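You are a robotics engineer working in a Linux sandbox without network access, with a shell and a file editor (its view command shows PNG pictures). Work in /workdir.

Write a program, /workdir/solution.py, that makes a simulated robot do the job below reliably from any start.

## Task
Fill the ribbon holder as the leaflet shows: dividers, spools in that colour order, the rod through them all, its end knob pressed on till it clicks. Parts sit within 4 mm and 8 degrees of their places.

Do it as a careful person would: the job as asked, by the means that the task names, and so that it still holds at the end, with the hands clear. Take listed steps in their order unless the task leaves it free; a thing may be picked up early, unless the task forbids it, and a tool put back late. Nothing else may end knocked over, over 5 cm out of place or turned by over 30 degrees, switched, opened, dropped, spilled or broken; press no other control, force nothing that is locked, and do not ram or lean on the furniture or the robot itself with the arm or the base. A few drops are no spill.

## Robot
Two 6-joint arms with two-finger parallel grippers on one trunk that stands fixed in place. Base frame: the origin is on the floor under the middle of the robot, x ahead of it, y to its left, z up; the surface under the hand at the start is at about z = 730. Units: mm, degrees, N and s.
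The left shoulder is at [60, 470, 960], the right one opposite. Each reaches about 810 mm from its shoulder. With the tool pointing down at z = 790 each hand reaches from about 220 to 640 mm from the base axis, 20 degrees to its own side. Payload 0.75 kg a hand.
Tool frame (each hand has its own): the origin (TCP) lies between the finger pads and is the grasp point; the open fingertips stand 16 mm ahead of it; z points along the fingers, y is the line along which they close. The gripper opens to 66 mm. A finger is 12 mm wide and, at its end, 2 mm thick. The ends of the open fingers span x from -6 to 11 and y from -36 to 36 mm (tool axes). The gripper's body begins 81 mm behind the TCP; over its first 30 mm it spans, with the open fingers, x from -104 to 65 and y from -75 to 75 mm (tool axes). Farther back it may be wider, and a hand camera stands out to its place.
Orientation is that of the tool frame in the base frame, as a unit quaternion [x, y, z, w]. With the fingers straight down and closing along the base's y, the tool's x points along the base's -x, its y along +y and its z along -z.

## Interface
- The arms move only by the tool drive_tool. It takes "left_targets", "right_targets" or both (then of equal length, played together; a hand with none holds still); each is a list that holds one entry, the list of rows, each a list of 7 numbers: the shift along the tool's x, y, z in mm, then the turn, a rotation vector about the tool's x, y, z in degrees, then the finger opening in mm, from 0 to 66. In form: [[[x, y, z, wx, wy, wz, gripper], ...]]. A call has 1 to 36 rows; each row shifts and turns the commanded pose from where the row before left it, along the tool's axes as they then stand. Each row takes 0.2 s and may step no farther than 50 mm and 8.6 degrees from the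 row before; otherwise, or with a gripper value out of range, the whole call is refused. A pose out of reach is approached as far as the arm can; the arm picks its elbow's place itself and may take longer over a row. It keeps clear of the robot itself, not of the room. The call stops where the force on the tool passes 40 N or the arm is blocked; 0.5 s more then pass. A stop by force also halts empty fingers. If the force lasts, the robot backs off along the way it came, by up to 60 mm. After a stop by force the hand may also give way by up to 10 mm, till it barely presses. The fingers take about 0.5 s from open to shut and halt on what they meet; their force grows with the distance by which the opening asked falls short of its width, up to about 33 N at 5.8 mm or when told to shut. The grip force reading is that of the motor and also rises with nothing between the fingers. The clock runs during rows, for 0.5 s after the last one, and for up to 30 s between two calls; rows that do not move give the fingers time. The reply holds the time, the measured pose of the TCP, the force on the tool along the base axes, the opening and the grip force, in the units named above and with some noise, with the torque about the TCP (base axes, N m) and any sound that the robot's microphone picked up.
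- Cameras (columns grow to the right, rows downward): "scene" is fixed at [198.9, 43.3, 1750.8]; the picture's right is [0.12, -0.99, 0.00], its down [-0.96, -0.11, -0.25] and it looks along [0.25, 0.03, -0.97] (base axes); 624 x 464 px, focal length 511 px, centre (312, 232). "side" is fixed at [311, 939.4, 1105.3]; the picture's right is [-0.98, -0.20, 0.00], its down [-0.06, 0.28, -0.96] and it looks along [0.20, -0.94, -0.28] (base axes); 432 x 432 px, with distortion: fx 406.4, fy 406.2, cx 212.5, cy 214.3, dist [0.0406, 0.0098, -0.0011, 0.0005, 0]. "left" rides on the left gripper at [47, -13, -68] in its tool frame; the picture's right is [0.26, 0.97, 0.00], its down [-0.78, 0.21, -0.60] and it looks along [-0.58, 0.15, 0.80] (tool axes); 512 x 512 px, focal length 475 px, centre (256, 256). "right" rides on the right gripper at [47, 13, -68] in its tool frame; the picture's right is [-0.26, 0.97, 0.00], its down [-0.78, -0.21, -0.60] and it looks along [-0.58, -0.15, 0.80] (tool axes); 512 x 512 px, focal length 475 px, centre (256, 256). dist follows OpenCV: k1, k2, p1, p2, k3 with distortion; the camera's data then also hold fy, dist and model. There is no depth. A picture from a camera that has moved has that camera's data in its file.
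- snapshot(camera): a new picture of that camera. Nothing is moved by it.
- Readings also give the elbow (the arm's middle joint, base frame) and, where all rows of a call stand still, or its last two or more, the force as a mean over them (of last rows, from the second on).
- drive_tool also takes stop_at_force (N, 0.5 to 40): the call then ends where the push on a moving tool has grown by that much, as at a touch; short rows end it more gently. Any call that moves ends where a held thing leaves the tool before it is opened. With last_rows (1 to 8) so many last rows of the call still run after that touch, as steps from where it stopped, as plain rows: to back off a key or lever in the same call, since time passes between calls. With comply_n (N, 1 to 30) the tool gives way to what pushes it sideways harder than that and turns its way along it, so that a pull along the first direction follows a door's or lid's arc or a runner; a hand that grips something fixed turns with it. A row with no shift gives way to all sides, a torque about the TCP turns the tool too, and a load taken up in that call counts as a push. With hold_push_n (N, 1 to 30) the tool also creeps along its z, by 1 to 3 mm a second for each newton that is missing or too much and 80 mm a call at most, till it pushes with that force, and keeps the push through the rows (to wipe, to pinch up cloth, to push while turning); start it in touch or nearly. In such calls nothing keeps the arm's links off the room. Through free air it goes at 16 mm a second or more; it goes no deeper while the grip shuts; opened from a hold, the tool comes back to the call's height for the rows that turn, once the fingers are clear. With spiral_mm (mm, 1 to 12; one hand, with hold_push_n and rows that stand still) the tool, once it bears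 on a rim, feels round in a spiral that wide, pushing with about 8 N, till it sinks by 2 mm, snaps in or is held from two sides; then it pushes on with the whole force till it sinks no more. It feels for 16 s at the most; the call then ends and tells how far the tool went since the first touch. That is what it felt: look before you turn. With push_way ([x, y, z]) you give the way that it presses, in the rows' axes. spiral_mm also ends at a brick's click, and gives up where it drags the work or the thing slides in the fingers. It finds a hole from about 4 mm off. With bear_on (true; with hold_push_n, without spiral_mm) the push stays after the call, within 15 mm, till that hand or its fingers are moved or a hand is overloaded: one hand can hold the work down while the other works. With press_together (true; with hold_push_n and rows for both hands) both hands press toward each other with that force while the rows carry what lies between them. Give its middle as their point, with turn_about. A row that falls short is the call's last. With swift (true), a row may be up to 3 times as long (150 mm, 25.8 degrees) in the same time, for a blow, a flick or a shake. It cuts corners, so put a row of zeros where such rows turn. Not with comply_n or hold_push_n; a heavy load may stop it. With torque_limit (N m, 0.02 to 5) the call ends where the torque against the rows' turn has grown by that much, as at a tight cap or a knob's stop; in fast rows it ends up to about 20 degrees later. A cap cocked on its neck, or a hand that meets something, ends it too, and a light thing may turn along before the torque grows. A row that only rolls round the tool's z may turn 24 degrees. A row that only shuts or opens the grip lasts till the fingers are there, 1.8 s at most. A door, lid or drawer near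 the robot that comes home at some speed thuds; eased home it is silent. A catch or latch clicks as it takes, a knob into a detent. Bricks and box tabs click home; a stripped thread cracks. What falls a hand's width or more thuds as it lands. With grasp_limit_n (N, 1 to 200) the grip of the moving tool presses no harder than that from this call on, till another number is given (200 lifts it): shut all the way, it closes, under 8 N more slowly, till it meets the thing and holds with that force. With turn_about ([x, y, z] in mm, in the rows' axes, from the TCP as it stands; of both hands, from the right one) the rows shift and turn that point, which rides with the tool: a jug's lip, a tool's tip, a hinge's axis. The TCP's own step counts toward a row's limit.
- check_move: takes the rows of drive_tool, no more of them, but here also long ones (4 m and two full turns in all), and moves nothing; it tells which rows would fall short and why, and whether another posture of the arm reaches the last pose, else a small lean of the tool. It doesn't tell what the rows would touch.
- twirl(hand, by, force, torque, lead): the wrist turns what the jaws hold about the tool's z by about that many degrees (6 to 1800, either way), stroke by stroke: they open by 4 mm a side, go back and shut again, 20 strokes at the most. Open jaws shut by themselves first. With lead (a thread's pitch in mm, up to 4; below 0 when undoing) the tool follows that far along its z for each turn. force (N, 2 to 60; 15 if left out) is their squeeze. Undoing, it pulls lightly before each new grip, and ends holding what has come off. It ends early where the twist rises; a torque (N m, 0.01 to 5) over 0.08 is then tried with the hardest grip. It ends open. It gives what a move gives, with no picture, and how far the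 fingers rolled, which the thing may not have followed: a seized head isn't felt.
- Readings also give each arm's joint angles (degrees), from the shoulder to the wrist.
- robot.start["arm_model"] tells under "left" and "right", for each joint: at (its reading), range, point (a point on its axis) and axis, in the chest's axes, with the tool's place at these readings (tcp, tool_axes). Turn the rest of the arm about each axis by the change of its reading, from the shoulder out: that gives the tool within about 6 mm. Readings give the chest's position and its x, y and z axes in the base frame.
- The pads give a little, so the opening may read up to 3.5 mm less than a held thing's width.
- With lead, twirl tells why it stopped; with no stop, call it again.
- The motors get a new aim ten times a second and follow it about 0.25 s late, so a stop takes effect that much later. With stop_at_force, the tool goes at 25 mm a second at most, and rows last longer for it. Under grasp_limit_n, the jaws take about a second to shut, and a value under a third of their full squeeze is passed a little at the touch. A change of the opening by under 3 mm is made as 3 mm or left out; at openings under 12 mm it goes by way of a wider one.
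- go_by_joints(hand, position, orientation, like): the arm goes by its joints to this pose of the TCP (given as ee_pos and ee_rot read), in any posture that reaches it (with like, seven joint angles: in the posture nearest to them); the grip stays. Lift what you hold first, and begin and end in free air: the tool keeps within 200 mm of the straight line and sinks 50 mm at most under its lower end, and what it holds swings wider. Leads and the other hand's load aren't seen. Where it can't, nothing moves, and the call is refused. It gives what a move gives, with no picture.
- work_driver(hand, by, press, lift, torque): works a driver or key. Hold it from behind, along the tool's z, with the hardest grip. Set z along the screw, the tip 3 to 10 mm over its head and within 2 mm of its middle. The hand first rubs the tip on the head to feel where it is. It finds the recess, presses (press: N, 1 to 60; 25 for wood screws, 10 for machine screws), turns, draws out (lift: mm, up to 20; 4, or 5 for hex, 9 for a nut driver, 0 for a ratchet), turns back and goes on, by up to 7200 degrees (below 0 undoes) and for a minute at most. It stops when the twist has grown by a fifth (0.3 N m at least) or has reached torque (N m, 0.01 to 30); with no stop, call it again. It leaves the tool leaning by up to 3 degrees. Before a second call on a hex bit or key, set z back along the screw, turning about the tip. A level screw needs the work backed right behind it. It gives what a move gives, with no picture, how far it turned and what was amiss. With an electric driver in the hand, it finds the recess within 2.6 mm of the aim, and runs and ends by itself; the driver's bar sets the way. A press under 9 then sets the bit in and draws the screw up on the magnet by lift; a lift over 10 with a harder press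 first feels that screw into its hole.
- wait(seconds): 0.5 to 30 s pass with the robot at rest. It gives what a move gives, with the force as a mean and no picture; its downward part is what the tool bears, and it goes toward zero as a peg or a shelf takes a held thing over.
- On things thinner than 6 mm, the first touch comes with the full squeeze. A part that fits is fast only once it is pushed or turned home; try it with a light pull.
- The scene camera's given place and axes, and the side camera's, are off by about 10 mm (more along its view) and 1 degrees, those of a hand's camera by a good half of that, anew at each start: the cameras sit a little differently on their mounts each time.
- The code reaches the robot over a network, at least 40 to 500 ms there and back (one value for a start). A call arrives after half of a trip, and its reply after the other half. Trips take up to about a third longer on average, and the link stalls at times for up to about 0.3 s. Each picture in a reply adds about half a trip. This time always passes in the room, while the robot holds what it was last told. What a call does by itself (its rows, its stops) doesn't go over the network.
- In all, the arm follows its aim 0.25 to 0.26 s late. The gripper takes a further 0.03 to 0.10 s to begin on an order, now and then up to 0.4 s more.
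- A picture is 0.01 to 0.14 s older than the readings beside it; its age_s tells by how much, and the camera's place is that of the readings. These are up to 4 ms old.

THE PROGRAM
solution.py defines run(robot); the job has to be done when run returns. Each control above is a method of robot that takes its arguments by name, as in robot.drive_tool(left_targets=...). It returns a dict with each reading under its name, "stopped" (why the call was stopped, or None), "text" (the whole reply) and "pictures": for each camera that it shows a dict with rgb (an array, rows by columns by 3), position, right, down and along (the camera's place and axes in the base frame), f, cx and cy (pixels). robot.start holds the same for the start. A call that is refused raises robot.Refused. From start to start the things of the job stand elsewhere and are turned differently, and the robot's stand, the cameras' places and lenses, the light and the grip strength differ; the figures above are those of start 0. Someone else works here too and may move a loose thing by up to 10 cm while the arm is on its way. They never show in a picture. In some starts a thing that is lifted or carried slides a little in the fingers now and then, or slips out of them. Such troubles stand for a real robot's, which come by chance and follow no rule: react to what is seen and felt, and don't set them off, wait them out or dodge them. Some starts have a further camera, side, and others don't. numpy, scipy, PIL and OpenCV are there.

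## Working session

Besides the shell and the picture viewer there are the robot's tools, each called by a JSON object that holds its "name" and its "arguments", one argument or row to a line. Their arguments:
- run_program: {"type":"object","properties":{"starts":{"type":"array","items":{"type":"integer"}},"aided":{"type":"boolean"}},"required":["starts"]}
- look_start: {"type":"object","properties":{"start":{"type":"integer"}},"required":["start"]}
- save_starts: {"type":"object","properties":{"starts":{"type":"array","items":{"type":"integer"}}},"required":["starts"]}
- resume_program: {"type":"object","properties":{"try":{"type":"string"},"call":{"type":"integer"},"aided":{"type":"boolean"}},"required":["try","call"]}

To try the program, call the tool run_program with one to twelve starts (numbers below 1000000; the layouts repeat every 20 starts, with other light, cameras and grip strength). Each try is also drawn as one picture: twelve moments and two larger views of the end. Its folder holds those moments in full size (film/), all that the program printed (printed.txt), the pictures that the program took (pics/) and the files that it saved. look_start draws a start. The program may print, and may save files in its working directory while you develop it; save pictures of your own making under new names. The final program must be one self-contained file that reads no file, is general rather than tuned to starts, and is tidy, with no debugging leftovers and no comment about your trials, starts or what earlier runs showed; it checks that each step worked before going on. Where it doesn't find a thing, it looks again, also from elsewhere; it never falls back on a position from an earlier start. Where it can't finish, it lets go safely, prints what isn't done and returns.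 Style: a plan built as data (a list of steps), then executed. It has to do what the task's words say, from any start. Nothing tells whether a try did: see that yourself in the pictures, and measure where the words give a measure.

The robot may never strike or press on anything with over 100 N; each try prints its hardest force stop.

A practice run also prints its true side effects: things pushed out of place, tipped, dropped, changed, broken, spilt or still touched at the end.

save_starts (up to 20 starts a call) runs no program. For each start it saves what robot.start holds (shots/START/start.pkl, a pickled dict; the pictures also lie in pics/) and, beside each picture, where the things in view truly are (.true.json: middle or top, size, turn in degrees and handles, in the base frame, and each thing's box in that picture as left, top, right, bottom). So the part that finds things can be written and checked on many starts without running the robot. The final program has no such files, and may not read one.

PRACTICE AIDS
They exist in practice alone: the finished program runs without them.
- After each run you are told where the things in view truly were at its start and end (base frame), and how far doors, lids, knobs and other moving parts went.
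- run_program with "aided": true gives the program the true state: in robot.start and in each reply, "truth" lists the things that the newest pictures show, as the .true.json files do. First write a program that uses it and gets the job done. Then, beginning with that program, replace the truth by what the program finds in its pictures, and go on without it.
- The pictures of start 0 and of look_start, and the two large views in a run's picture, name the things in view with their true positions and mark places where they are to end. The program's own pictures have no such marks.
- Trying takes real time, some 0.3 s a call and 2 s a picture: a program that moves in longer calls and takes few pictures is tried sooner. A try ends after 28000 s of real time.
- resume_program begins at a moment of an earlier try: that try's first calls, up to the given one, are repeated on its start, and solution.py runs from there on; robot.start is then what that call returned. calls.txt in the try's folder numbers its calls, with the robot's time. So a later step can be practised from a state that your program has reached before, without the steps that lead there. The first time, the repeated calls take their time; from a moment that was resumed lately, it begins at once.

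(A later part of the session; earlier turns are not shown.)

```bash
cd /workdir; cat src/3_arm.py
```

```text
# ------------------------------------------------------------------ arms

DOWN = turn(y=180)
TRAVEL_HEIGHT = 145
FAST, SLOW = 36, 3


def solve(forward, pose, joints):
    """Joint angles near the given ones at which forward() gives the pose, and the miss that is left."""
    for _ in range(40):
        reached, slopes = forward(joints)[:2]
        miss = twist(pose, reached)
        if abs(miss).max() < 0.002:
            break
        step = np.linalg.solve(slopes.T @ slopes + 1e-4 * np.eye(6), slopes.T @ miss)
        joints = joints + step * min(1, 20 / abs(step).max())
    return joints, abs(miss).max()


def lever(offset):
    """Takes a twist about a point to the same twist about a point at this offset from it."""
    matrix = np.eye(6)
    matrix[:3, 3:] = np.radians(np.cross(np.eye(3), offset)).T
    return matrix


class Chain:
    """An arm's kinematics as the robot reads them, in the base frame."""

    REAL = [0, 1, 3, 4, 5, 6]

    def __init__(self, start, side):
        model = start["arm_model"][side]
        chest = frame(np.array(start["chest axes"]).T, start["chest position"])
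        self.home, self.limits, points, axes = (np.array(model[key])[self.REAL]
                                                for key in ("at", "range", "point", "axis"))
        self.points, self.axes = carry(chest, points), unit(axes @ chest[:3, :3].T)
        self.tool = chest @ frame(np.array(model["tool_axes"]).T, model["tcp"])

    def forward(self, joints):
        """The tool's pose, and its twist for a degree of each joint."""
        pose, axes, points = np.eye(4), [], []
        for axis, point, angle in zip(self.axes, self.points, joints - self.home):
            axes.append(pose[:3, :3] @ axis)
            points.append(carry(pose, point))
            pose = pose @ shift(*point) @ turn(*axis * angle) @ shift(*-point)
        pose = pose @ self.tool
        return pose, np.c_[np.radians(np.cross(axes, pose[:3, 3] - points)), axes].T


class Arm:
    """Moves one hand in the bench frame.

    How far the tool truly lies from its readings is learnt on the way, by a Kalman filter
    that the hand camera feeds.
    """

    # Errors of the readings: joint zeros, joint sag, the bench's place, and a rest that is local.
    DOUBT = np.r_[0.6, 0.6, 0.8, 2.2, 2.2, 3.2, 0.01, 0.06, 0.1, 0.3, 0.4, 0.01,
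                  18, 18, 5, 0.3, 0.3, 1.1, 1.2, 1.2, 1.2, 0.4, 0.4, 0.4]
    LOCAL = slice(18, 24)
    JITTER = np.r_[0.3, 0.3, 0.3, 0.15, 0.15, 0.15]
    STRAIGHT_ELBOW = 30

    def __init__(self, robot, side):
        self.robot, self.side = robot, side
        self.chain = Chain(robot.start, side)
        self.joints = self.chain.home
        self.aim = self.take(robot.start)
        self.opening = 66.0
        self.command = self.joints
        self.read_mount = self.mount = inv(self.aim) @ Picture(robot.start["pictures"][side]).given
        self.mount_spread = np.kron(np.eye(2), self.mount[:3, :3]) * [4, 4, 8, 0.55, 0.55, 0.55]
        self.base = np.eye(4)
        self.errors, self.covariance = np.zeros(len(self.DOUBT)), np.diag(self.DOUBT ** 2)
        self.looked_from = self.aim
        self.held, self.hold = None, np.eye(4)

    # What the arm knows about itself.

    def take(self, reply):
        """Take in a reply's readings."""
        self.reply = reply
        self.gap = reply[self.side + "_opening"]
        self.force = np.array(reply[self.side + "_ft_force"])
        pose = frame(Rotation.from_quat(reply[self.side + "_ee_rot"]).as_matrix(), reply[self.side + "_ee_pos"])
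        self.joints = solve(self.chain.forward, pose, np.array(reply[self.side + "_joint angles"])[Chain.REAL])[0]
        return pose

    def forward(self, joints):
        """The tool's true pose at these readings, and its twists for the joints and for the errors."""
        load = self.chain.forward(joints)[1][2]
        pose, slopes = self.chain.forward(joints + self.errors[:6] + self.errors[6:12] * load)
        base = nudge(self.base, self.errors[12:18], np.zeros(3))
        pose, slopes = base @ pose, np.kron(np.eye(2), base[:3, :3]) @ slopes
        return (nudge(pose, self.errors[self.LOCAL]), slopes,
                np.c_[slopes, slopes * load, lever(pose[:3, 3]), np.eye(6)])

    @property
    def tool(self):
        return self.forward(self.joints)[0]

    def joints_for(self, pose, seed=None):
        """Joint angles that reach a pose, or None."""
        joints, miss = solve(self.forward, pose, self.chain.home if seed is None else seed)
        within = (joints > self.chain.limits[:, 0] + 3).all() and (joints < self.chain.limits[:, 1] - 3).all()
        return joints if miss < 0.01 and within and joints[2] > self.STRAIGHT_ELBOW else None

    def picture(self):
        """A new picture from the hand camera; the doubt about the tool grows with the way since the last."""
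        picture = Picture(self.robot.snapshot(camera=self.side)["pictures"][self.side])
        read = picture.given @ inv(self.read_mount)
        self.joints = solve(self.chain.forward, read, self.joints)[0]
        keep = np.ones(len(self.errors))
        keep[self.LOCAL] = np.exp(-norm(twist(read, self.looked_from) * [1, 1, 1, 4, 4, 4]) / 200)
        self.errors = self.errors * keep
        self.covariance = self.covariance * np.outer(keep, keep) + np.diag((1 - keep ** 2) * self.DOUBT ** 2)
        self.covariance[self.LOCAL, self.LOCAL] += np.diag(self.JITTER ** 2)
        self.looked_from = read
        return picture

    def calibrate(self, picture):
        """Find how the camera sits on the hand, from the fingers in its picture."""
        fingers = Thing("fingers", fingers_shape(self.gap), np.eye(4), (0, 0.1, 0, 0, 0, 0))
        fit = Fit(picture, self.mount, [fingers], self.mount_spread)
        if fit.support > 0.6:
            self.mount, self.mount_spread = fit.camera, self.mount_spread @ fit.camera_error()[1]
        return fit.support > 0.6

    def fit(self, picture, things, widen=1.0):
        pose, _, slopes = self.forward(self.joints)
        spread = widen * np.linalg.cholesky(slopes @ self.covariance @ slopes.T)
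        return Fit(picture, pose @ self.mount, things, spread, pose[:3, 3])

    def learn(self, fit):
        """Correct the model of the readings by a fit of the hand camera's picture."""
        slopes = self.forward(self.joints)[2]
        before = slopes @ self.covariance @ slopes.T
        gain = self.covariance @ slopes.T @ inv(before)
        left = fit.spreads[0] @ fit.camera_error()[1]
        self.covariance = self.covariance - gain @ (before - left @ left.T) @ gain.T
        for _ in range(3):
            self.errors = self.errors + gain @ twist(fit.camera @ inv(self.mount), self.tool)

    # Moves.

    def drive(self, commands, **options):
        """Send joint commands as rows; returns why the robot stopped, if it did."""
        rows = []
        for joints in commands:
            start, way = self.aim, twist(self.chain.forward(joints)[0], self.aim)
            count = int(max(norm(way[:3]) / 49, norm(way[3:]) / 8.4)) + 1
            for k in range(1, count + 1):
                row = twist(inv(self.aim) @ nudge(start, way * k / count), np.eye(4)).round(2)
                rows.append([*row.tolist(), float(self.opening)])
                self.aim = self.aim @ nudge(np.eye(4), row)
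        self.command = commands[-1]
        for first in range(0, len(rows), 36):
            reply = self.robot.drive_tool(**{self.side + "_targets": [rows[first:first + 36]]}, **options)
            self.take(reply)
            if reply["stopped"]:
                self.settle()
                return reply["stopped"]
        return None

    def settle(self):
        """Command the arm to stay where it is. Rows are relative, so this also fixes where they start from."""
        self.command = self.joints + self.lead(self.joints, 0)
        self.aim = self.chain.forward(self.command)[0]
        try:
            self.take(self.robot.go_by_joints(
                hand=self.side, position=self.aim[:3, 3].tolist(), like=np.insert(self.command, 2, 0).tolist(),
                orientation=Rotation.from_matrix(self.aim[:3, :3]).as_quat().tolist()))
        except self.robot.Refused:
            pass

    def lead(self, joints, ways):
        """How far the command must lie beyond joints that sag and that slide these ways against friction."""
        load = -self.chain.forward(joints)[1][2]
        sag = np.r_[0, 0.194 * load[1] - 0.11 * load[2], 0.09 * load[2], 0.12 * load[3], 0, 0]
        return ways * np.r_[0.15, 0.07 + 0.085 * load[1], 0.34, 0.09, 0.12, 0.08] - sag

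    def path(self, legs, ease=True):
        """Joint angles, row by row, along straight legs given as (pose, mm a row), starting and ending gently."""
        poses = [self.tool] + [pose for pose, _ in legs]
        ways = [twist(end, start) for start, end in zip(poses, poses[1:])]
        lengths = [max(norm(way[:3]), 5 * norm(way[3:]), 0.01) for way in ways]
        path, done = [self.joints], 0
        for start, way, length, (_, pace) in zip(poses, ways, lengths, legs):
            share = 0
            while share < 1:
                step = min(pace, 3 + 1.5 * done, 0.5 + 0.45 * (sum(lengths) - done) if ease else pace)
                step = min(step, (1 - share) * length + 1e-6)
                share, done = share + step / length, done + step
                path.append(self.joints_for(nudge(start, way * share), path[-1]))
                if path[-1] is None:
                    raise Trouble(f"the {self.side} hand does not reach that far")

    def follow(self, path, free=True, **options):
        """Drive along a joint path, leading each joint by as much as it will trail."""
        ways, commands = np.zeros(6), []
        for before, joints in zip(path, path[1:]):
            ways = np.clip(ways + (joints - before) / 0.08, -1, 1)
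            commands.append(joints + self.lead(joints, ways))
        stopped = self.drive(commands, **options)
        if free and stopped:
            raise Trouble(f"the {self.side} arm was stopped: {stopped}")
        return stopped

    def move(self, *legs, ease=True, **options):
        return self.follow(self.path(legs, ease), **options)

    def travel(self, pose, ease=True):
        """Go to a pose over the top of everything on the bench."""
        here = self.tool
        height = max(TRAVEL_HEIGHT, min(here[2, 3], pose[2, 3]))
        stations = [shift(z=height - end[2, 3]) @ end for end in (here, pose) if end[2, 3] < height - 12]
        self.move(*[(station, FAST) for station in stations], (pose, FAST), ease=ease)

    def grip(self, opening):
        self.opening = opening
        self.drive([self.command])
```

```bash
cd /workdir; cat src/4_bench.py; cat dev/hooks.py dev/common.py dev/e12.py dev/b.sh dev/v.py
```

```text
# ------------------------------------------------------------------ the bench

BOARD_HEIGHT = 739
WOOD = np.array([210, 175, 125.0])
# Hue, its leeway, and the ranges of saturation and brightness, once the board is balanced to WOOD.
COLOURS = {
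    "red": (355, 11, 0.45, 1, 0.25, 1), "orange": (19, 6, 0.6, 1, 0.52, 1), "yellow": (46, 6, 0.58, 1, 0.45, 1),
    "green": (92, 20, 0.3, 1, 0.2, 1), "purple": (272, 25, 0.22, 1, 0.18, 1), "teal": (187, 18, 0.22, 1, 0.2, 1),
    "brown": (22, 10, 0.3, 0.75, 0.1, 0.45), "black": (0, 180, 0, 0.25, 0, 0.33),
}


class Part(Thing):
    """A loose thing, with its colour and its width in the fingers."""

    def __init__(self, name, shape, colour, width, doubt, play):
        super().__init__(name, shape, None, doubt)
        self.colour, self.width, self.play = colour, width, play


def find_mat(picture):
    """The pose, in the base frame, of the dark mat that frames the holder."""
    step, margin = 4, 35
    spots = np.stack(np.meshgrid(np.arange(0, 900, step), np.arange(-700, 700, step), BOARD_HEIGHT,
                                 indexing="ij"), -1)[:, :, 0]
    top = cv2.remap(cv2.GaussianBlur(np.log(picture.light[..., 0] + 400), (0, 0), 1),
                    np.float32(picture.project(spots)), None, cv2.INTER_LINEAR, borderMode=cv2.BORDER_REPLICATE)
    patch = spots[:2 * margin + 1, :2 * margin + 1] - spots[margin, margin]
    found = []
    for angle in range(-90, 90, 4):
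        x, y, _ = np.moveaxis(abs(carry(turn(z=-angle), patch)), -1, 0)
        dark = (x < MAT_X) & (y < MAT_Y) & ((x > 40) | (y > HOLDER_END + 4))
        likeness = cv2.matchTemplate(top, np.float32(~dark), cv2.TM_CCOEFF_NORMED)
        row, column = np.unravel_index(likeness.argmax(), likeness.shape)
        found.append((likeness[row, column], shift(*spots[row + margin, column + margin]) @ turn(z=angle)))
    return max(found, key=lambda entry: entry[0])[1]


def blobs(picture, colour, height):
    """Patches of a colour over the board, the largest first, each as points at this height."""
    pixels = np.stack(np.meshgrid(*map(np.arange, picture.size)), -1)
    spots = picture.on_level(pixels, height)
    outside = np.maximum(abs(spots[..., 0] - np.mean(BOARD_X)) - np.ptp(BOARD_X) / 2, abs(spots[..., 1]) - BOARD_Y[1])
    clear = picture.covered == 0
    if ((outside < 0) & clear).sum() < 2000:
        return []
    board = picture.rgb[(outside < 0) & clear]
    wood = np.median(board[board[:, 0] >= np.percentile(board[:, 0], 30)], axis=0)
    hue, saturation, value = cv2.split(cv2.cvtColor(np.float32(picture.rgb * WOOD / wood / 255), cv2.COLOR_RGB2HSV))
    centre, leeway, pale, rich, dark, bright = COLOURS[colour]
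    mask = (abs((hue - centre + 180) % 360 - 180) <= leeway) & (saturation >= pale) & (saturation <= rich)
    mask &= (value >= dark) & (np.minimum(value, 1) <= bright) & clear & (outside < 60)
    count, labels = cv2.connectedComponents(cv2.dilate(np.uint8(mask), np.ones((3, 3), np.uint8)))
    area = (norm(spots - picture.camera[:3, 3], axis=-1) / picture.focal[0]) ** 2 * mask
    sizes = np.bincount(labels.ravel(), area.ravel(), count)
    return [spots[(labels == k) & mask] for k in np.argsort(-sizes) if sizes[k] > 40]


class Bench:
    """Both arms, and what is known about the things on the board."""

    def __init__(self, robot):
        self.robot = robot
        self.left, self.right = self.arms = Arm(robot, "left"), Arm(robot, "right")
        self.board = Thing("board", BOARD, np.eye(4))
        self.holder = Thing("holder", HOLDER, shift(z=MAT_TOP), (1, 1, 0, 0, 0, 0.7))
        self.dividers = [Part(f"divider {k + 1}", DIVIDER, "brown", 4, (1, 0.7, 0.3, 2, 0.3, 1),
                              (1.2, 0.5, 1.2, 1, 1.5, 0.5)) for k in range(4)]
        self.spools = {colour: Part(f"{colour} spool", SPOOL, colour, 18, (1.5, 1.5, 0.4, 0.5, 0, 2),
                                    (1.5, 0.7, 1.5, 1.5, 0, 1))
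                       for colour in ("red", "orange", "yellow", "green", "purple")}
        self.rod = Part("rod", ROD, "black", 22, (0.7, 2, 0.5, 0.5, 0, 0.5), (0.5, 1.5, 1.5, 2, 0, 1))
        self.knob = Part("knob", KNOB, "teal", 22, (2, 2, 0.5, 0, 0, 0), (1.5, 1.5, 1.5, 3, 3, 0))
        self.parts = [*self.dividers, *self.spools.values(), self.rod, self.knob]
        self.overhead = None

    def lying(self):
        """The things whose place is known and that no hand holds."""
        held = [arm.held for arm in self.arms]
        return [self.board, self.holder] + [part for part in self.parts if part.pose is not None and part not in held]

    def park(self, arm):
        """Take a hand to its own side, out of the other's way and out of the scene camera's view."""
        rest = arm.base @ shift(270, 500 if arm is self.left else -500, BOARD_HEIGHT + 240) @ DOWN
        here = arm.tool
        if norm(rest[:3, 3] - here[:3, 3]) > 50:
            arm.move((shift(z=max(rest[2, 3] - 90 - here[2, 3], 0)) @ here, FAST), (rest, FAST), ease=False)
            arm.settle()

    def scene_picture(self):
        for arm in self.arms:
            self.park(arm)
        picture = Picture(self.robot.snapshot(camera="scene")["pictures"]["scene"])
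        if self.overhead is not None:
            picture.camera = self.overhead
        return picture

    def find_board(self):
        picture = self.scene_picture()
        mat = find_mat(picture)
        things = [self.board, self.holder.copy(doubt=(4, 4, 0, 0, 0, 4))]
        fit = max((Fit(picture, inv(mat @ turn(z=angle)) @ picture.given, things,
                       np.diag([5, 5, 15, 1, 1, 2.5]), np.zeros(3)) for angle in (0, 180)), key=lambda f: f.matches)
        if fit.support < 0.6:
            raise Trouble("the work board was not found")
        picture.camera = self.overhead = fit.camera
        self.holder.pose = fit.things[1].pose
        pixels = picture.project([(0, 0, 0), (0, 300, 0), (0, -300, 0)])
        picture.camera = picture.given
        middle, left, right = picture.on_level(pixels, BOARD_HEIGHT)
        for arm in self.arms:
            arm.base = inv(shift(*middle) @ turn(z=np.degrees(np.arctan2(*(left - right)[:2] * [-1, 1]))))
        picture.camera = self.overhead
        for divider, y in zip(self.dividers, RACK_SLOTS):
            divider.pose = shift(RACK_X, y)
        self.rod.pose = shift(STAND_X, STAND_Y + 75, STAND_HEIGHT)
        for colour, spool in self.spools.items():
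            x, y, _ = blobs(picture, colour, 40)[0].mean(0)
            spool.pose = shift(x, y, SPOOL_RADIUS)
        x, y, _ = blobs(picture, "teal", 14)[0].mean(0)
        self.knob.pose = shift(x, y)
        fit = Fit(picture, self.overhead, [t.copy(doubt=np.array(t.doubt) * [3, 3, 0, 0, 0, 1]) for t in self.lying()])
        for thing, fitted in zip(self.lying(), fit.things):
            thing.pose = fitted.pose

    def vantage(self, arm, point, distance):
        """A pose within reach from which the hand camera looks at a point."""
        shoulder = carry(arm.base, arm.chain.points[1])
        bearing = np.degrees(np.arctan2(*(point - shoulder)[1::-1]))
        for extra, lean in itertools.product((0, 40, 80, 130), (0, 10, 20)):
            pose = turn(z=bearing * 0.6) @ turn(y=-lean) @ DOWN
            camera = pose @ arm.mount
            pose = shift(*(point - camera[:3, 3] - (distance + extra) * camera[:3, 2])) @ pose
            if arm.joints_for(pose) is not None:
                return pose
        raise Trouble(f"the {arm.side} camera cannot get a view")

    def look(self, arm, focus=None, doubt=None):
        """Take a picture with a hand camera and bring the arm and all things in view up to date."""
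        picture = arm.picture()
        picture.cover_fingers(arm.mount, arm.gap)
        if arm.held:
            self.look_at_held(arm, picture)
            picture.cover(carry(arm.hold, arm.held.shape.corners))
        things = self.lying()
        guesses = [thing.copy(doubt=doubt if thing is focus else None) for thing in things]
        for widen in (1, 2.5):
            fit = arm.fit(picture, guesses, widen)
            if fit.support > 0.55:
                break
        for thing, fitted in zip(things, fit.things):
            thing.seen, thing.support = fitted.seen, fitted.support
        if fit.support > 0.55 and fit.matches > 25:
            arm.learn(fit)
            for thing, fitted in zip(things, fit.things):
                if fitted.seen > 15 and fitted.support > 0.5:
                    thing.pose = fitted.pose
        return picture

    def look_at_held(self, arm, picture):
        part = arm.held
        fit = Fit(picture, arm.mount, [part.copy(arm.hold, part.play)])
        part.seen, part.support = fit.things[0].seen, fit.things[0].support
        if part.support > 0.5:
            arm.hold = fit.things[0].pose

# ---------------- dev hooks
import pickle, time, os
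np.set_printoptions(suppress=True, linewidth=200, precision=1)
DEV = dict(n=0, calls=0, log=[], truth=None, t=0)
def say(*a):
    with open('dev.txt', 'a') as f: print('[c%d t%.0f]' % (DEV['calls'], DEV['t']), *a, file=f)
class Rec:
    def __init__(s, robot): s.r = robot; s.start = DEV['start'] = robot.start; s.Refused = robot.Refused
    def __getattr__(s, name):
        if name.startswith('__') or name == 'r': raise AttributeError(name)
        f = getattr(s.r, name)
        def call(**kw):
            r = f(**kw); DEV['calls'] += 1; DEV['t'] = r.get('clock', DEV['t'])
            if name == 'snapshot': DEV['shot'] = r['pictures'][kw['camera']]
            if r.get('truth'): DEV['truth'] = r['truth']
            extra = [l for l in r['text'].split('\n') if not l.startswith(('left', 'right', 'chest', 'clock'))]
            if name != 'snapshot' and (extra or r['stopped']): say('  TEXT', r['stopped'], extra)
            return r
        return call
    def __getstate__(s): return {}
def overlay(fits, label):
    p = fits[-1].picture; keep = p.camera
    im = (255 * (p.rgb[:, :, ::-1] / 255) ** .75).astype(np.uint8).copy()
    for fit in fits:
        p.camera = fit.camera
        if len(fit.points) >= 8:
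            px = p.project(fit.points); off, w = p.find_edges(px, fit.normals, 3)
            for q, a, o in zip(px, w, off):
                cv2.circle(im, tuple((q * 16).astype(int)), 14, (255, 0, 0) if a < .2 else (0, 255, 0) if abs(o) < 1 else (0, 0, 255), -1, cv2.LINE_AA, 4)
    p.camera = keep
    if im.shape[0] == im.shape[1]: im = im[::-1, ::-1].copy()
    cv2.putText(im, label, (3, 18), 0, .65, (0, 255, 255), 2)
    cv2.imwrite('v%03d.jpg' % DEV['calls'], im, [1, 88])
_fit_init = Fit.__init__
FITS = []
def _fit(self, *a, **k): _fit_init(self, *a, **k); FITS.append(self)
Fit.__init__ = _fit
_look = Bench.look
def look(self, arm, *a, **k):
    FITS.clear(); T0 = arm.tool; h0 = arm.hold; e0 = arm.errors.copy()
    try: return _look(self, arm, *a, **k)
    finally:
        if FITS:
            f = FITS[-1]; held = [x for x in FITS[:-1] if len(x.things) == 1][-1:]
            say('  look', arm.side[0], 'n%d sup%.2f' % (len(f.points), f.support), 'dtool', twist(arm.tool, T0),
                ' '.join('%s:%d/%.2f' % (t.name.replace('divider ', 'd').replace(' spool', ''), t.seen, t.support) for t in f.things if t.seen > 10),
                ('HELD %d/%.2f %s' % (held[0].things[0].seen, held[0].things[0].support, twist(inv(h0) @ arm.hold, np.eye(4)))) if held and arm.held else '')
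            overlay(held + [f], '%d %s' % (DEV['calls'], arm.side))
            if DEV.get('keep'): pickle.dump(dict(shot=DEV['shot'], side=arm.side, mount=arm.mount, gap=arm.gap, fits=[dict(camera=x.camera, things=[(t.name, t.pose, t.seen, t.support) for t in x.things]) for x in held + [f]]), open('k%03d.pkl' % DEV['calls'], 'wb'))
Bench.look = look
def P(pose): return twist(pose, np.eye(4))
def things_of(b): return [b.holder] + b.parts
def checkpoint(bench, name):
    say('CHECKPOINT', name)
    th = things_of(bench)
    arms = [{k: (th.index(v) if k == 'held' and v is not None else v) for k, v in a.__dict__.items() if k not in ('robot', 'chain')} for a in bench.arms]
    plain = lambda d: {k: v for k, v in d.items() if isinstance(v, (np.ndarray, int, float, str, tuple, bool, type(None))) and not (isinstance(v, tuple) and v and isinstance(v[0], Arm))}
    pickle.dump(dict(start=DEV['start'], arms=arms, things=[plain(t.__dict__) for t in th], bench=plain(bench.__dict__), calls=DEV['calls']), open('cp_%s.pkl' % name, 'wb'))
def restore(robot, path):
    d = pickle.load(open(path, 'rb')); robot.start = DEV['start'] = d['start']; DEV['calls'] = d['calls']
    bench = Bench(robot); th = things_of(bench)
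    for a, x in zip(bench.arms, d['arms']):
        a.__dict__.update(x); a.held = None if x['held'] is None else th[x['held']]
    for t, x in zip(th, d['things']): t.__dict__.update({k: v for k, v in x.items() if k not in ('doubt', 'play')})
    bench.__dict__.update(d['bench'])
    return bench

def gripping(part, lean):
    if part.shape is DIVIDER:
        return shift(-14, 0, 27) @ turn(y=-lean) @ DOWN @ shift(z=-FINGER_END)
    return turn(y=-lean) @ shift(z=SPOOL_RADIUS - 10) @ DOWN @ shift(z=-FINGER_END)

def upright(pose):
    return shift(*pose[:3, 3]) @ turn(z=heading(pose))

def pick(bench, arm, part, lean):
    grip = gripping(part, lean)
    arm.opening = part.width + 32
    arm.travel(shift(z=32) @ upright(part.pose) @ grip)
    bench.look(arm, part, np.array(part.doubt) * 2)
    say('part', P(part.pose))
    arm.move((upright(part.pose) @ grip, 12))
    bench.look(arm, part)
    say('part', P(part.pose), 'miss', twist(arm.tool, upright(part.pose) @ grip))
    arm.grip(0)
    hold = inv(arm.tool) @ part.pose
    hold = shift(hold[0, 3], 0, hold[2, 3]) @ turn(y=np.degrees(np.arctan2(hold[0, 2], hold[2, 2])))
    arm.held, arm.hold = part, hold
    say('gap', arm.gap, arm.reply[arm.side + '_grip_force'])
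    arm.move((shift(z=20) @ arm.tool, 7), (shift(z=60) @ arm.tool, FAST), ease=False)

def release(bench, arm, opening):
    part = arm.held
    part.pose = arm.tool @ arm.hold
    arm.grip(opening)
    arm.held = None
    arm.move((shift(z=14) @ arm.tool, 7), (shift(z=35) @ arm.tool, FAST), ease=False)


def lean_for(arm, part, poses):
    for elbow in (50, 32):
        for lean in (10, 15, 20, 25, 30, 35):
            tools = [p @ gripping(part, lean) for p in poses]
            js = [arm.joints_for(shift(z=z) @ t) for t in tools for z in (0, TRAVEL_HEIGHT - t[2, 3])]
            if all(j is not None and j[2] > elbow for j in js): return lean

def begin(robot):
    bench = Bench(robot)
    L, R = bench.arms
    for arm in bench.arms:
        arm.calibrate(Picture(robot.start['pictures'][arm.side])); arm.settle()
    bench.find_board()
    bench.spot = shift(-178, carry(L.base, [300, 0, 0])[1])
    L.travel(bench.vantage(L, np.array([-20, 0, 0.]), 280)); bench.look(L); bench.park(L)
    R.travel(bench.vantage(R, np.array([-50, -200, 0.]), 280)); bench.look(R)
    R.travel(shift(z=20) @ bench.spot @ gripping(bench.dividers[0], 10)); bench.look(R)
    return bench

def relay(bench, part):
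    R = bench.right; spot = bench.spot @ shift(z=SPOOL_RADIUS if part.shape is SPOOL else 0)
    pick(bench, R, part, lean_for(R, part, [part.pose, spot]))
    R.travel(shift(z=10) @ spot @ inv(R.hold)); bench.look(R); say('over', P(R.tool @ R.hold), R.force)
    R.move((shift(z=-1) @ spot @ inv(R.hold), 2.5), free=False); say('down', P(R.tool @ R.hold), R.force)
    release(bench, R, part.width + 36)
    part.pose = upright(shift(z=spot[2, 3] - part.pose[2, 3]) @ part.pose)
    bench.look(R, part); say('stands', P(part.pose))
    bench.park(R)

def run(robot):
    robot = Rec(robot); DEV['keep'] = 1
    bench = begin(robot); L, R = bench.arms
    part = bench.dividers[0]
    relay(bench, part)
    pick(bench, L, part, lean_for(L, part, [part.pose, shift(0, -42, 9)]))
    checkpoint(bench, 'held')
    for rep in range(2):
      for gy in GROOVES:
        for mode in ('plain', 'wind', 'sweep'):
            goal = lambda z, x=0, y=0: bench.holder.pose @ shift(x, gy + y, HOLDER_SIDE + z) @ inv(L.hold)
            where = lambda: P(inv(bench.holder.pose @ shift(0, gy, HOLDER_SIDE)) @ L.tool @ L.hold)
            L.move((shift(z=max(0, 12 - where()[2])) @ L.tool, 8), (goal(12, 3, -6), FAST), (goal(6), FAST)); bench.look(L); say('over', gy, mode, where(), L.force)
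            t0 = DEV['t']; trim = np.zeros(2)
            for k in range(6):
                x, y = -trim
                if mode == 'plain':
                    L.move((goal(5, x, y), 6), (goal(-5, x, y), 3), free=False)
                elif mode == 'wind':
                    L.move((goal(9, x - 5, y - 2), 8), (goal(5, x - 1.5, y - .6), 3), (goal(2.5, x, y), 2), (goal(-5, x, y), 2.5), free=False)
                else:
                    s = (-1) ** k
                    L.move((goal(6, x, y + 2 * s), 6), (goal(-3, x, y + 2 * s), 3), (goal(-4, x, y - 4 * s), 1.5), (goal(-5, x, y), 2), free=False)
                w = where(); say('  peck', w, L.force)
                if w[2] < -2: break
                trim += .4 * (w[:2] * [1, mode != 'sweep'])
            bench.look(L); say('RESULT', mode, k + 1, w[2] < -2, 'time %.0f' % (DEV['t'] - t0), where(), P(bench.holder.pose))
            if w[2] < -2 and rep == 0 and mode == 'plain':
                L.move((goal(-19), 4), free=False); say('  floor', where(), L.force); bench.look(L)
#!/bin/bash
# b.sh experiment.py : dev build
cd /workdir; cat src/[1-4]_*.py dev/hooks.py "$@" > solution.py; python3 -m py_compile solution.py; date
import sys,glob,cv2,numpy as np,re
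# v.py run cols scale [first last | list]
sys.path.insert(0,'/workdir/dev');from dbg import sheet
fs=sorted(glob.glob('/workdir/runs/'+sys.argv[1]+'/v*.jpg'),key=lambda f:int(re.findall(r'v(\d+)',f)[-1]));n=[int(re.findall(r'v(\d+)',f)[-1]) for f in fs]
sel=[]
for a in sys.argv[4:] or ['0-9999']:
    lo,hi=(a.split('-')*2)[:2];sel+=[f for f,k in zip(fs,n) if int(lo)<=k<=int(hi)]
sheet([cv2.imread(f) for f in sel],int(sys.argv[2]),sc=float(sys.argv[3]))
```

```bash
cd /workdir; cat dev/bundle.py dev/par.json; cat dev/dbg.py; ls runs/014_start0 | head -80; cat runs/014_start0/calls.txt | head -50; cat runs/014_start0/dev.txt | head -60
```

```text
import sys,re;sys.path.insert(0,'/workdir/dev');from dbg import *
from scipy.spatial import cKDTree
from multiprocessing import Pool
g=lib();src=open('/workdir/src/1_shapes.py').read()
FN={'board':'board_shape','holder':'holder_shape','divider':'divider_shape','spool':'spool_shape','rod':'rod_shape','knob':'knob_shape'}
def fsrc(k): return re.search(r'def %s\(\):.*?finish\(\)\n'%FN[k],src,re.S).group(0)
def build(k,lit,eps):
    s=fsrc(k);G=dict(g)
    if lit[0].isalpha():
        n,_,i=lit.partition('.')
        if i: v=list(G[n]);v[int(i)]+=eps;G[n]=tuple(v)
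        else: G[n]=G[n]+eps
    else: s=re.sub(r'(?<![\w.])'+re.escape(lit)+r'(?![\w.])','(%s+%g)'%(lit,eps),s)
    exec(s,G);return G[FN[k]]()
PAR=json.load(open('/workdir/dev/par.json'))
kind=lambda n:[k for k in FN if k in n][0]
BASE={k:g[k.upper()] for k in FN};VAR={}
for k,ls in PAR.items():
    for l in ls:
        for eps in (1e-4,-1e-4,1e-6):
            s=build(k,l,eps)
            if len(s.edges(np.array([99.,77,150]))[0])==len(BASE[k].edges(np.array([99.,77,150]))[0]): VAR[k,l]=(s,eps);break
        else: print('no',k,l)
keys=list(VAR)
def one(f):
    d=pickle.load(open(f,'rb'));p=g['Picture'](d['shot']);p.cover_fingers(d['mount'],d['gap']);F=d['fits'][-1]
    if len(d['fits'])>1:
        n,pose,*_=d['fits'][0]['things'][0];p.cover(g['carry'](pose,BASE[kind(n)].corners))
    dbt={'board':(0,)*6,'holder':(2,2,0,0,0,1),'divider':(2,1,0,1,0,1),'spool':(2,2,.5,1,0,2),'rod':(1,2,1,1,0,1),'knob':(2,2,0,0,0,0)}
    th=[]
    for n,pose,seen,sup in F['things']:
        if seen>10 and sup<.55: continue
        if 'divider' in n and pose[2,3]<4: pose=g['shift'](pose[0,3],pose[1,3],0)@g['turn'](z=g['heading'](pose))
        th.append(g['Thing'](n,BASE[kind(n)],pose,dbt[kind(n)]))
    fit=g['Fit'](p,F['camera'],th,np.diag([2,2,2,.7,.7,.7]))
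    if len(fit.points)<250 or fit.support<.6: return None
    off,cl=p.find_edges(p.project(fit.points),fit.normals,3)
    A=np.zeros((len(off),len(fit.errors)));B=np.zeros((len(off),len(keys)))
    for k,b in enumerate(fit.blocks):
        ch=(fit.owners==k)|(k==0);A[ch,b]=fit.slopes(k,ch)
    for k,t in enumerate(fit.things,1):
        ch=np.flatnonzero(fit.owners==k)
        if not len(ch): continue
        eye=g['carry'](np.linalg.inv(t.pose),fit.camera[:3,3]);P0=t.shape.edges(eye)[0]
        idx=cKDTree(g['carry'](t.pose,P0)).query(fit.points[ch])[1];px=p.project(g['carry'](t.pose,P0[idx]))
        for c,(kk,l) in enumerate(keys):
            if kk!=kind(t.name): continue
            s,eps=VAR[kk,l];dP=(s.edges(eye)[0][idx]-P0[idx])/eps;dP[abs(dP).max(1)>5]=0
            B[ch,c]=((p.project(g['carry'](t.pose,P0[idx]+.01*dP))-px)*100*fit.normals[ch]).sum(1)
    return A,B,off,cl,fit.errors
if __name__=='__main__':
    fs=[f for a in sys.argv[1:] for f in sorted(glob.glob('/workdir/runs/'+a))]
    R=[r for r in Pool(4).map(one,fs) if r];print(len(fs),len(R))
    x=np.zeros(len(keys));loc=[np.zeros(r[0].shape[1]) for r in R]
    for it,wd in enumerate((2,1.5,1,.8,.7,.7)):
        H=np.eye(len(keys))/.5**2;b=np.zeros(len(keys));keep=[];tot=[]
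        for (A,B,off,cl,e),l in zip(R,loc):
            r=off-A@l-B@x;w=cl/(1+(r/wd)**2)/.64;tot.append((cl*(abs(r)<1)).sum()/cl.sum())
            Ci=np.linalg.inv(A.T@(A*w[:,None])+np.eye(A.shape[1]));AB=A.T@(B*w[:,None]);a=A.T@(w*off)-e
            H+=B.T@(B*w[:,None])-AB.T@Ci@AB;b+=B.T@(w*off)-AB.T@Ci@a;keep.append((Ci,AB,a))
        x=np.linalg.solve(H,b);loc=[Ci@(a-AB@x) for Ci,AB,a in keep];print('inliers %.3f'%np.mean(tot))
    sd=np.sqrt(np.diag(np.linalg.inv(H)))
    for k in PAR: print(k,' '.join('%s%+.2f(%.2f)'%(l,x[i],sd[i]) for i,(kk,l) in enumerate(keys) if kk==k))
{"board":["BOARD_X.0","BOARD_X.1","MAT_X","MAT_Y","MAT_TOP","2.6","14","26","13.9","19.2","27","6.3","RAILS_Y.0","RAILS_Y.1","RAILS_X","5.2","20"],
"holder":["36","48","HOLDER_TOP","HOLDER_WALL","HOLDER_FLOOR","HOLDER_SIDE","31.9","28","2.6","HOLE_HEIGHT","5.2","3.6"],
"divider":["30.9","30","20","DIVIDER_HEIGHT","1.9","27","6"],
"spool":["SPOOL_RADIUS","SPOOL_HALF","25.8","22.9","15","7.9"],
"knob":["KNOB_RADIUS","16.4","10.6"]}
import sys,os,glob,pickle,json,time
import numpy as np
def lib(*parts):
    g={'__name__':'lib'}
    for f in sorted(glob.glob('/workdir/src/*.py')):
        if not parts or os.path.basename(f)[0] in parts: exec(compile(open(f).read(),f,'exec'),g)
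    return g
import cv2
np.set_printoptions(suppress=True,linewidth=200,precision=2)
def show(fit,up=True,sc=1,label=''):
    p=fit.picture;p.camera=fit.camera
    im=cv2.resize((255*(p.rgb[:,:,::-1]/255)**.75).astype(np.uint8),None,fx=sc,fy=sc,interpolation=cv2.INTER_CUBIC)
    if len(fit.points):
        px=p.project(fit.points);off,w=p.find_edges(px,fit.normals,3)
        for q,a,o in zip(px,w,off):
            cv2.circle(im,tuple(((q+.5)*sc*16-8).astype(int)),14,(255,0,0) if a<.2 else (0,255,0) if abs(o)<1 else (0,0,255),-1,cv2.LINE_AA,4)
    im=im[::-1,::-1].copy() if up else im
    cv2.putText(im,label,(3,14),0,.5,(0,255,255),1);return im
def sheet(ims,cols=3,out='/workdir/tmp/a.png',sc=1):
    H=max(i.shape[0] for i in ims);W=max(i.shape[1] for i in ims)
    ims=[cv2.copyMakeBorder(i,0,H-i.shape[0],0,W-i.shape[1],0) for i in ims]
    cols=min(cols,len(ims))
    while len(ims)%cols: ims.append(np.zeros_like(ims[0]))
    cv2.imwrite(out,cv2.resize(np.vstack([np.hstack(ims[i:i+cols]) for i in range(0,len(ims),cols)]),None,fx=sc,fy=sc,interpolation=cv2.INTER_AREA))
COL=[(255,0,0),(0,140,255),(0,170,0),(0,0,255),(200,0,200),(60,60,60),(200,200,0),(0,200,200)]
def plot(ys,title='',x=None,W=700,H=330,names=None,lim=None,lines=True):
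    ys=np.array(ys,float);ys=ys[:,None] if ys.ndim==1 else ys
    x=np.arange(len(ys)) if x is None else np.array(x,float)
    im=np.full((H,W,3),255,np.uint8);lo,hi=lim or (np.nanmin(ys),np.nanmax(ys));hi+=1e-6
    X=lambda v:int(45+(W-55)*(v-x.min())/(np.ptp(x)+1e-9));Y=lambda v:int(H-18-(H-42)*(v-lo)/(hi-lo))
    st=[s for s in(.01,.02,.05,.1,.2,.5,1,2,5,10,20,50,100,1000) if (hi-lo)/s<10][0]
    for v in np.arange(np.ceil(lo/st)*st,hi,st): cv2.line(im,(45,Y(v)),(W,Y(v)),(215,215,215));cv2.putText(im,'%.2f'%v,(0,Y(v)+4),0,.4,(0,0,0))
    for v in np.linspace(x.min(),x.max(),6): cv2.putText(im,'%.1f'%v,(X(v)-15,H-3),0,.4,(0,0,0))
    for j in range(ys.shape[1]):
        p=[(X(a),Y(b)) for a,b in zip(x,ys[:,j]) if np.isfinite(b)]
        if lines: cv2.polylines(im,[np.array(p)],False,COL[j%8],1,cv2.LINE_AA)
        for q in p: cv2.circle(im,q,2,COL[j%8],-1)
        cv2.putText(im,(names or [str(k+1) for k in range(9)])[j],(W-330+45*j,14),0,.5,COL[j%8],2)
    cv2.putText(im,title,(50,14),0,.5,(0,0,0),1);return im
calls.txt
cp_held.pkl
dev.txt
film
film.png
k009.pkl
k013.pkl
k015.pkl
k017.pkl
k019.pkl
k023.pkl
k027.pkl
k031.pkl
k033.pkl
k037.pkl
k039.pkl
k041.pkl
k043.pkl
k050.pkl
k052.pkl
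k054.pkl
k056.pkl
k058.pkl
k060.pkl
k062.pkl
k066.pkl
k068.pkl
k070.pkl
k072.pkl
k074.pkl
k076.pkl
k078.pkl
k080.pkl
k082.pkl
k084.pkl
k086.pkl
k088.pkl
k090.pkl
k092.pkl
k094.pkl
k096.pkl
k098.pkl
k100.pkl
k102.pkl
k104.pkl
k106.pkl
k108.pkl
k110.pkl
k112.pkl
k114.pkl
k116.pkl
k118.pkl
k120.pkl
k122.pkl
k124.pkl
k126.pkl
k128.pkl
k130.pkl
k132.pkl
k134.pkl
k136.pkl
k138.pkl
k140.pkl
k142.pkl
k144.pkl
k146.pkl
pics
printed.txt
solution.py
v009.jpg
v013.jpg
v015.jpg
v017.jpg
v019.jpg
v023.jpg
v027.jpg
v031.jpg
v033.jpg
v037.jpg
v039.jpg
1 0.9 s go_by_joints
2 1.9 s go_by_joints
3 5.5 s drive_tool
4 6.2 s go_by_joints
5 9.4 s drive_tool
6 10.2 s go_by_joints
7 10.3 s snapshot
8 15.0 s drive_tool
9 15.1 s snapshot
10 19.0 s drive_tool
11 19.8 s go_by_joints
12 24.2 s drive_tool
13 24.3 s snapshot
14 28.3 s drive_tool
15 28.4 s snapshot
16 33.1 s drive_tool
17 33.2 s snapshot
18 35.4 s drive_tool
19 35.5 s snapshot
20 36.7 s drive_tool
21 38.5 s drive_tool
22 42.9 s drive_tool
23 43.0 s snapshot
24 45.1 s drive_tool
25 46.1 s drive_tool
26 47.5 s drive_tool
27 47.5 s snapshot
28 52.4 s drive_tool
29 53.1 s go_by_joints
30 58.6 s drive_tool
31 58.6 s snapshot
32 60.9 s drive_tool
33 61.0 s snapshot
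34 62.2 s drive_tool
35 64.0 s drive_tool
36 67.8 s drive_tool
37 67.9 s snapshot
38 70.1 s drive_tool
39 70.2 s snapshot
40 72.2 s drive_tool
41 72.2 s snapshot
42 75.1 s drive_tool
43 75.1 s snapshot
44 78.0 s drive_tool
45 80.6 s drive_tool
46 83.4 s drive_tool
47 86.2 s drive_tool
48 89.0 s drive_tool
49 91.8 s drive_tool
50 91.9 s snapshot
[c9 t15]   look l n738 sup0.83 dtool [  4.3 -17.   -1.9   1.1  -2.4   0.3] board:268/0.87 holder:417/0.83 d1:15/0.83 green:21/0.22 knob:17/1.00 
[c13 t24]   look r n1314 sup0.75 dtool [  7.2 -25.5  -0.1  -2.    1.3   0.3] board:566/0.84 holder:40/0.72 d1:53/0.70 d2:55/0.54 d3:55/0.55 d4:38/0.70 red:30/0.89 orange:189/0.45 yellow:98/0.86 purple:190/0.82 
[c15 t28]   look r n1257 sup0.76 dtool [ 0.3  4.1 -0.1 -0.1 -0.1 -0.4] board:436/0.63 holder:197/0.78 d1:47/0.78 d2:45/0.78 d3:14/0.88 red:230/0.84 green:227/0.81 purple:61/0.93 
[c17 t33]   look r n522 sup0.77 dtool [-0.2  0.8 -0.5  0.2 -0.   0.3] board:278/0.75 d1:112/0.85 d2:102/0.70 d3:30/0.93 
[c17 t33] part [  39.3 -189.8    0.8    0.3    0.1   -0. ]
[c19 t35]   look r n477 sup0.71 dtool [-0.3  0.5 -0.4 -0.1 -0.2  0.1] board:272/0.64 d1:139/0.84 d2:59/0.68 
[c19 t35] part [  38.7 -189.7    0.9    0.2    0.    -0. ] miss [ 0.3 -1.2 -0.8 -0.4 -0.   0.2]
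[c20 t37] gap 3.1 33.1
[c23 t43]   look r n129 sup0.78 dtool [ 0.1  0.9  1.3 -0.3  0.2 -0.1] board:107/0.85 purple:20/0.45 HELD 65/0.88 [-0.2  0.5  0.   0.4 -0.1  0.1]
[c23 t43] over [-179.6 -103.2   12.5    0.1    0.1    0.2] [0.7 2.4 2.5]
[c24 t45] down [-178.2 -103.8    2.6    0.1   -0.2    0.4] [-0.7  4.9 10.5]
[c27 t48]   look r n777 sup0.77 dtool [ 1.9  0.1 -1.8 -0.2  0.  -0. ] board:306/0.69 holder:43/0.79 d1:123/0.73 d2:20/0.79 red:179/0.82 green:96/0.93 
[c27 t48] stands [-176.9 -104.1    0.2    0.3    0.1    0.3]
[c31 t59]   look l n804 sup0.76 dtool [-0.3 -0.1 -0.9 -0.2  0.1 -0.2] board:216/0.69 holder:227/0.78 d1:139/0.77 green:218/0.80 
[c31 t59] part [-175.7 -104.5    0.4   -0.3    0.2    0.5]
[c33 t61]   look l n789 sup0.73 dtool [ 0.4  0.  -0.1  0.1 -0.  -0.1] board:212/0.67 holder:142/0.76 d1:174/0.70 green:255/0.78 
[c33 t61] part [-175.7 -104.5    0.4   -0.1    0.2    0.6] miss [-0.   0.1 -0.7  0.3  0.2 -0. ]
[c34 t62] gap 3.1 33.2
[c35 t64] CHECKPOINT held
[c37 t68]   look l n253 sup0.82 dtool [ 0.9 -4.   0.8 -0.   0.3 -0.1] board:23/0.70 holder:230/0.83 HELD 61/0.91 [ 0.7  0.2  1.2  0.9 -0.9  0.3]
[c37 t68] over 42 plain [ 1.4 -4.7  7.9  0.9 -0.4  0.2] [ 7.6 -6.5 -4.2]
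[c38 t70]   peck [-0.7  0.3 -4.6  0.1  0.2 -0.1] [ 0.8 -0.5  2.2]
[c39 t70]   look l n221 sup0.82 dtool [ 0.3 -0.1  0.3 -0.1  0.1 -0.2] board:25/0.94 holder:196/0.80 HELD 64/0.62 [-0.4 -0.   0.4  0.1  0.1  0.1]
[c39 t70] RESULT plain 1 True time 2 [-0.9  0.1 -3.9  0.1  0.4 -0.1] [ 1.3 -0.   1.   0.   0.  -0.4]
[c40 t72]   floor [  0.5  -0.4 -15.1  -0.   -0.2   0. ] [-0.3  0.  12.8]
[c41 t72]   look l n225 sup0.79 dtool [-0.  -0.1 -0.1  0.1  0.1 -0.1] holder:219/0.78 HELD 61/0.41 [ 0. -0.  0. -0. -0. -0.]
[c43 t75]   look l n257 sup0.87 dtool [-0.6 -0.1 -0.1 -0.  -0.2  0.3] board:41/0.88 holder:216/0.87 HELD 62/0.76 [ 0.2 -0.  -0.1 -0.1 -0.1  0. ]
[c43 t75] over 42 wind [-0.3 -0.4  9.2 -0.3 -0.3  0. ] [ 6.3 -4.4 -1.9]
[c44 t78]   peck [ 1.1 -2.3  1.3 -0.3 -0.5  0. ] [-1.2  1.1 11.4]
[c45 t81]   peck [ 0.8 -0.1  0.6 -0.4 -0.5 -0. ] [-3.3  1.  10.3]
[c46 t83]   peck [ 1.3  0.  -0.2 -0.4 -0.5 -0. ] [-4.1  2.8  8. ]
[c47 t86]   peck [ 1.1  0.1 -0.6 -0.3 -0.5  0.4] [-0.9  0.3  7.5]
[c48 t89]   peck [-1.   0.2 -1.2 -0.3 -0.4  0.3] [-2.2  1.3  8.1]
[c49 t92]   peck [-0.7 -0.7 -2.3 -0.3 -0.4  0.3] [-0.6  0.1  8.9]
[c50 t92]   look l n231 sup0.84 dtool [-0.1  0.  -0.2 -0.1  0.1 -0.2] board:22/1.00 holder:209/0.83 HELD 57/0.57 [ 1.7  0.2  0.6  0.  -0.   0.6]
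[c50 t92] RESULT wind 6 True time 17 [ 2.3 -0.9 -1.9 -0.4 -0.3  0. ] [1.8 0.2 1.  0.  0.  0.5]
[c52 t94]   look l n256 sup0.87 dtool [-0.4 -0.1 -0.1  0.1 -0.1  0. ] board:39/0.90 holder:217/0.86 HELD 56/0.65 [ 0.2  0.1 -0.3 -0.1 -1.4  0.4]
[c52 t94] over 42 sweep [ 1.1 -0.4  8.2 -0.3 -1.5  0.4] [ 7.4 -4.7 -0.8]
[c53 t98]   peck [ 2.2 -0.5 -2.1 -0.1 -0.3  0.1] [ 6.7 -5.3 -2. ]
[c54 t98]   look l n226 sup0.83 dtool [-0.1 -0.2 -0.  -0.1 -0.  -0.2] board:25/1.00 holder:201/0.81 HELD 55/0.59 [ 0.9  0.2 -0.   0.3 -1.4  0.1]
[c54 t98] RESULT sweep 1 True time 4 [ 2.8 -0.5 -2.1  0.1 -1.8  0.2] [1.9 0.2 1.  0.  0.  0.6]
[c56 t100]   look l n228 sup0.92 dtool [ 0.8  0.2  0.  -0.2  0.  -0.2] holder:222/0.92 HELD 54/0.81 [ 1.2  0.   0.4  0.1 -2.1 -0.2]
[c56 t100] over 14 plain [ 0.5  0.2  5.9  0.1 -1.8 -0.4] [ 7.9 -6.5 -2.7]
[c57 t103]   peck [-0.4  0.3 -7.5 -0.1  0.1  0. ] [ 1.9 -2.3  2.4]
[c58 t103]   look l n223 sup0.93 dtool [ 0.3 -0.  -0.2  0.1  0.1 -0.2] holder:213/0.94 HELD 55/0.67 [-0.3 -0.1  0.6 -0.3 -0.6  0.4]
[c58 t103] RESULT plain 1 True time 2 [-1.2  0.2 -7.1 -0.3 -0.4  0.4] [3.1 0.3 1.  0.  0.  0.3]
[c59 t105]   floor [  1.5  -1.8 -15.2  -0.2  -0.4  -0. ] [-6.2  4.1  7.3]
[c60 t105]   look l n218 sup0.95 dtool [ 0.2  0.4 -0.1 -0.   0.1 -0. ] holder:210/0.95 HELD 57/0.52 [-0.7  0.1  0.2  0.3  0.6 -0.1]
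[c62 t108]   look l n233 sup0.91 dtool [-0.4  0.3 -0.2 -0.2 -0.1 -0.1] holder:228/0.91 HELD 56/0.77 [ 0.1 -0.3  0.  -0.4  0.8 -0.1]
[c62 t108] over 14 wind [-1.1 -0.9  8.1 -0.4  0.5 -0.3] [ 7.5 -4.9 -2. ]
[c63 t110]   peck [ 0.3 -2.7 -0.7 -0.4 -0.3  0.1] [-3.4  1.4  9.1]
[c64 t113]   peck [ 1.5  0.1 -1.7 -0.3 -0.5 -0.2] [ 0.2 -1.4  6.8]
[c65 t116]   peck [-0.9 -0.4 -3.4 -0.2 -0.2 -0.2] [ 1.6 -1.   6.3]
[c66 t116]   look l n208 sup0.94 dtool [ 0.4  0.1  0.1  0.   0.1 -0.1] holder:200/0.94 HELD 55/0.66 [-0.4  0.2 -0.2  0.2  1.   0.7]
[c66 t116] RESULT wind 3 True time 8 [-0.1 -0.2 -3.5  0.   0.9  0.1] [ 4.5 -0.8  1.   0.   0.  -0.1]
[c68 t118]   look l n227 sup0.93 dtool [-0.  -0.1  0.1 -0.  -0.  -0.1] holder:221/0.93 HELD 51/0.61 [ 1.1 -0.   0.1  0.   0.1 -0.3]
[c68 t118] over 14 sweep [ 0.2 -1.9  5.8  0.1  0.3 -0.2] [ 8.9 -7.7 -3.7]
[c69 t122]   peck [-0.2 -0.5 -4.7 -0.1 -0.2  0.1] [ 7.4 -6.3 -2.6]
[c70 t122]   look l n222 sup0.92 dtool [ 0.3 -0.   0.1  0.1  0.1 -0.1] holder:215/0.92 HELD 50/0.70 [ 1.6 -0.   0.5 -0.3 -1.3  0.1]
[c70 t122] RESULT sweep 1 True time 4 [ 0.6 -0.1 -4.1 -0.3 -1.5  0.3] [ 5.3 -1.2  1.   0.   0.  -0.3]
```

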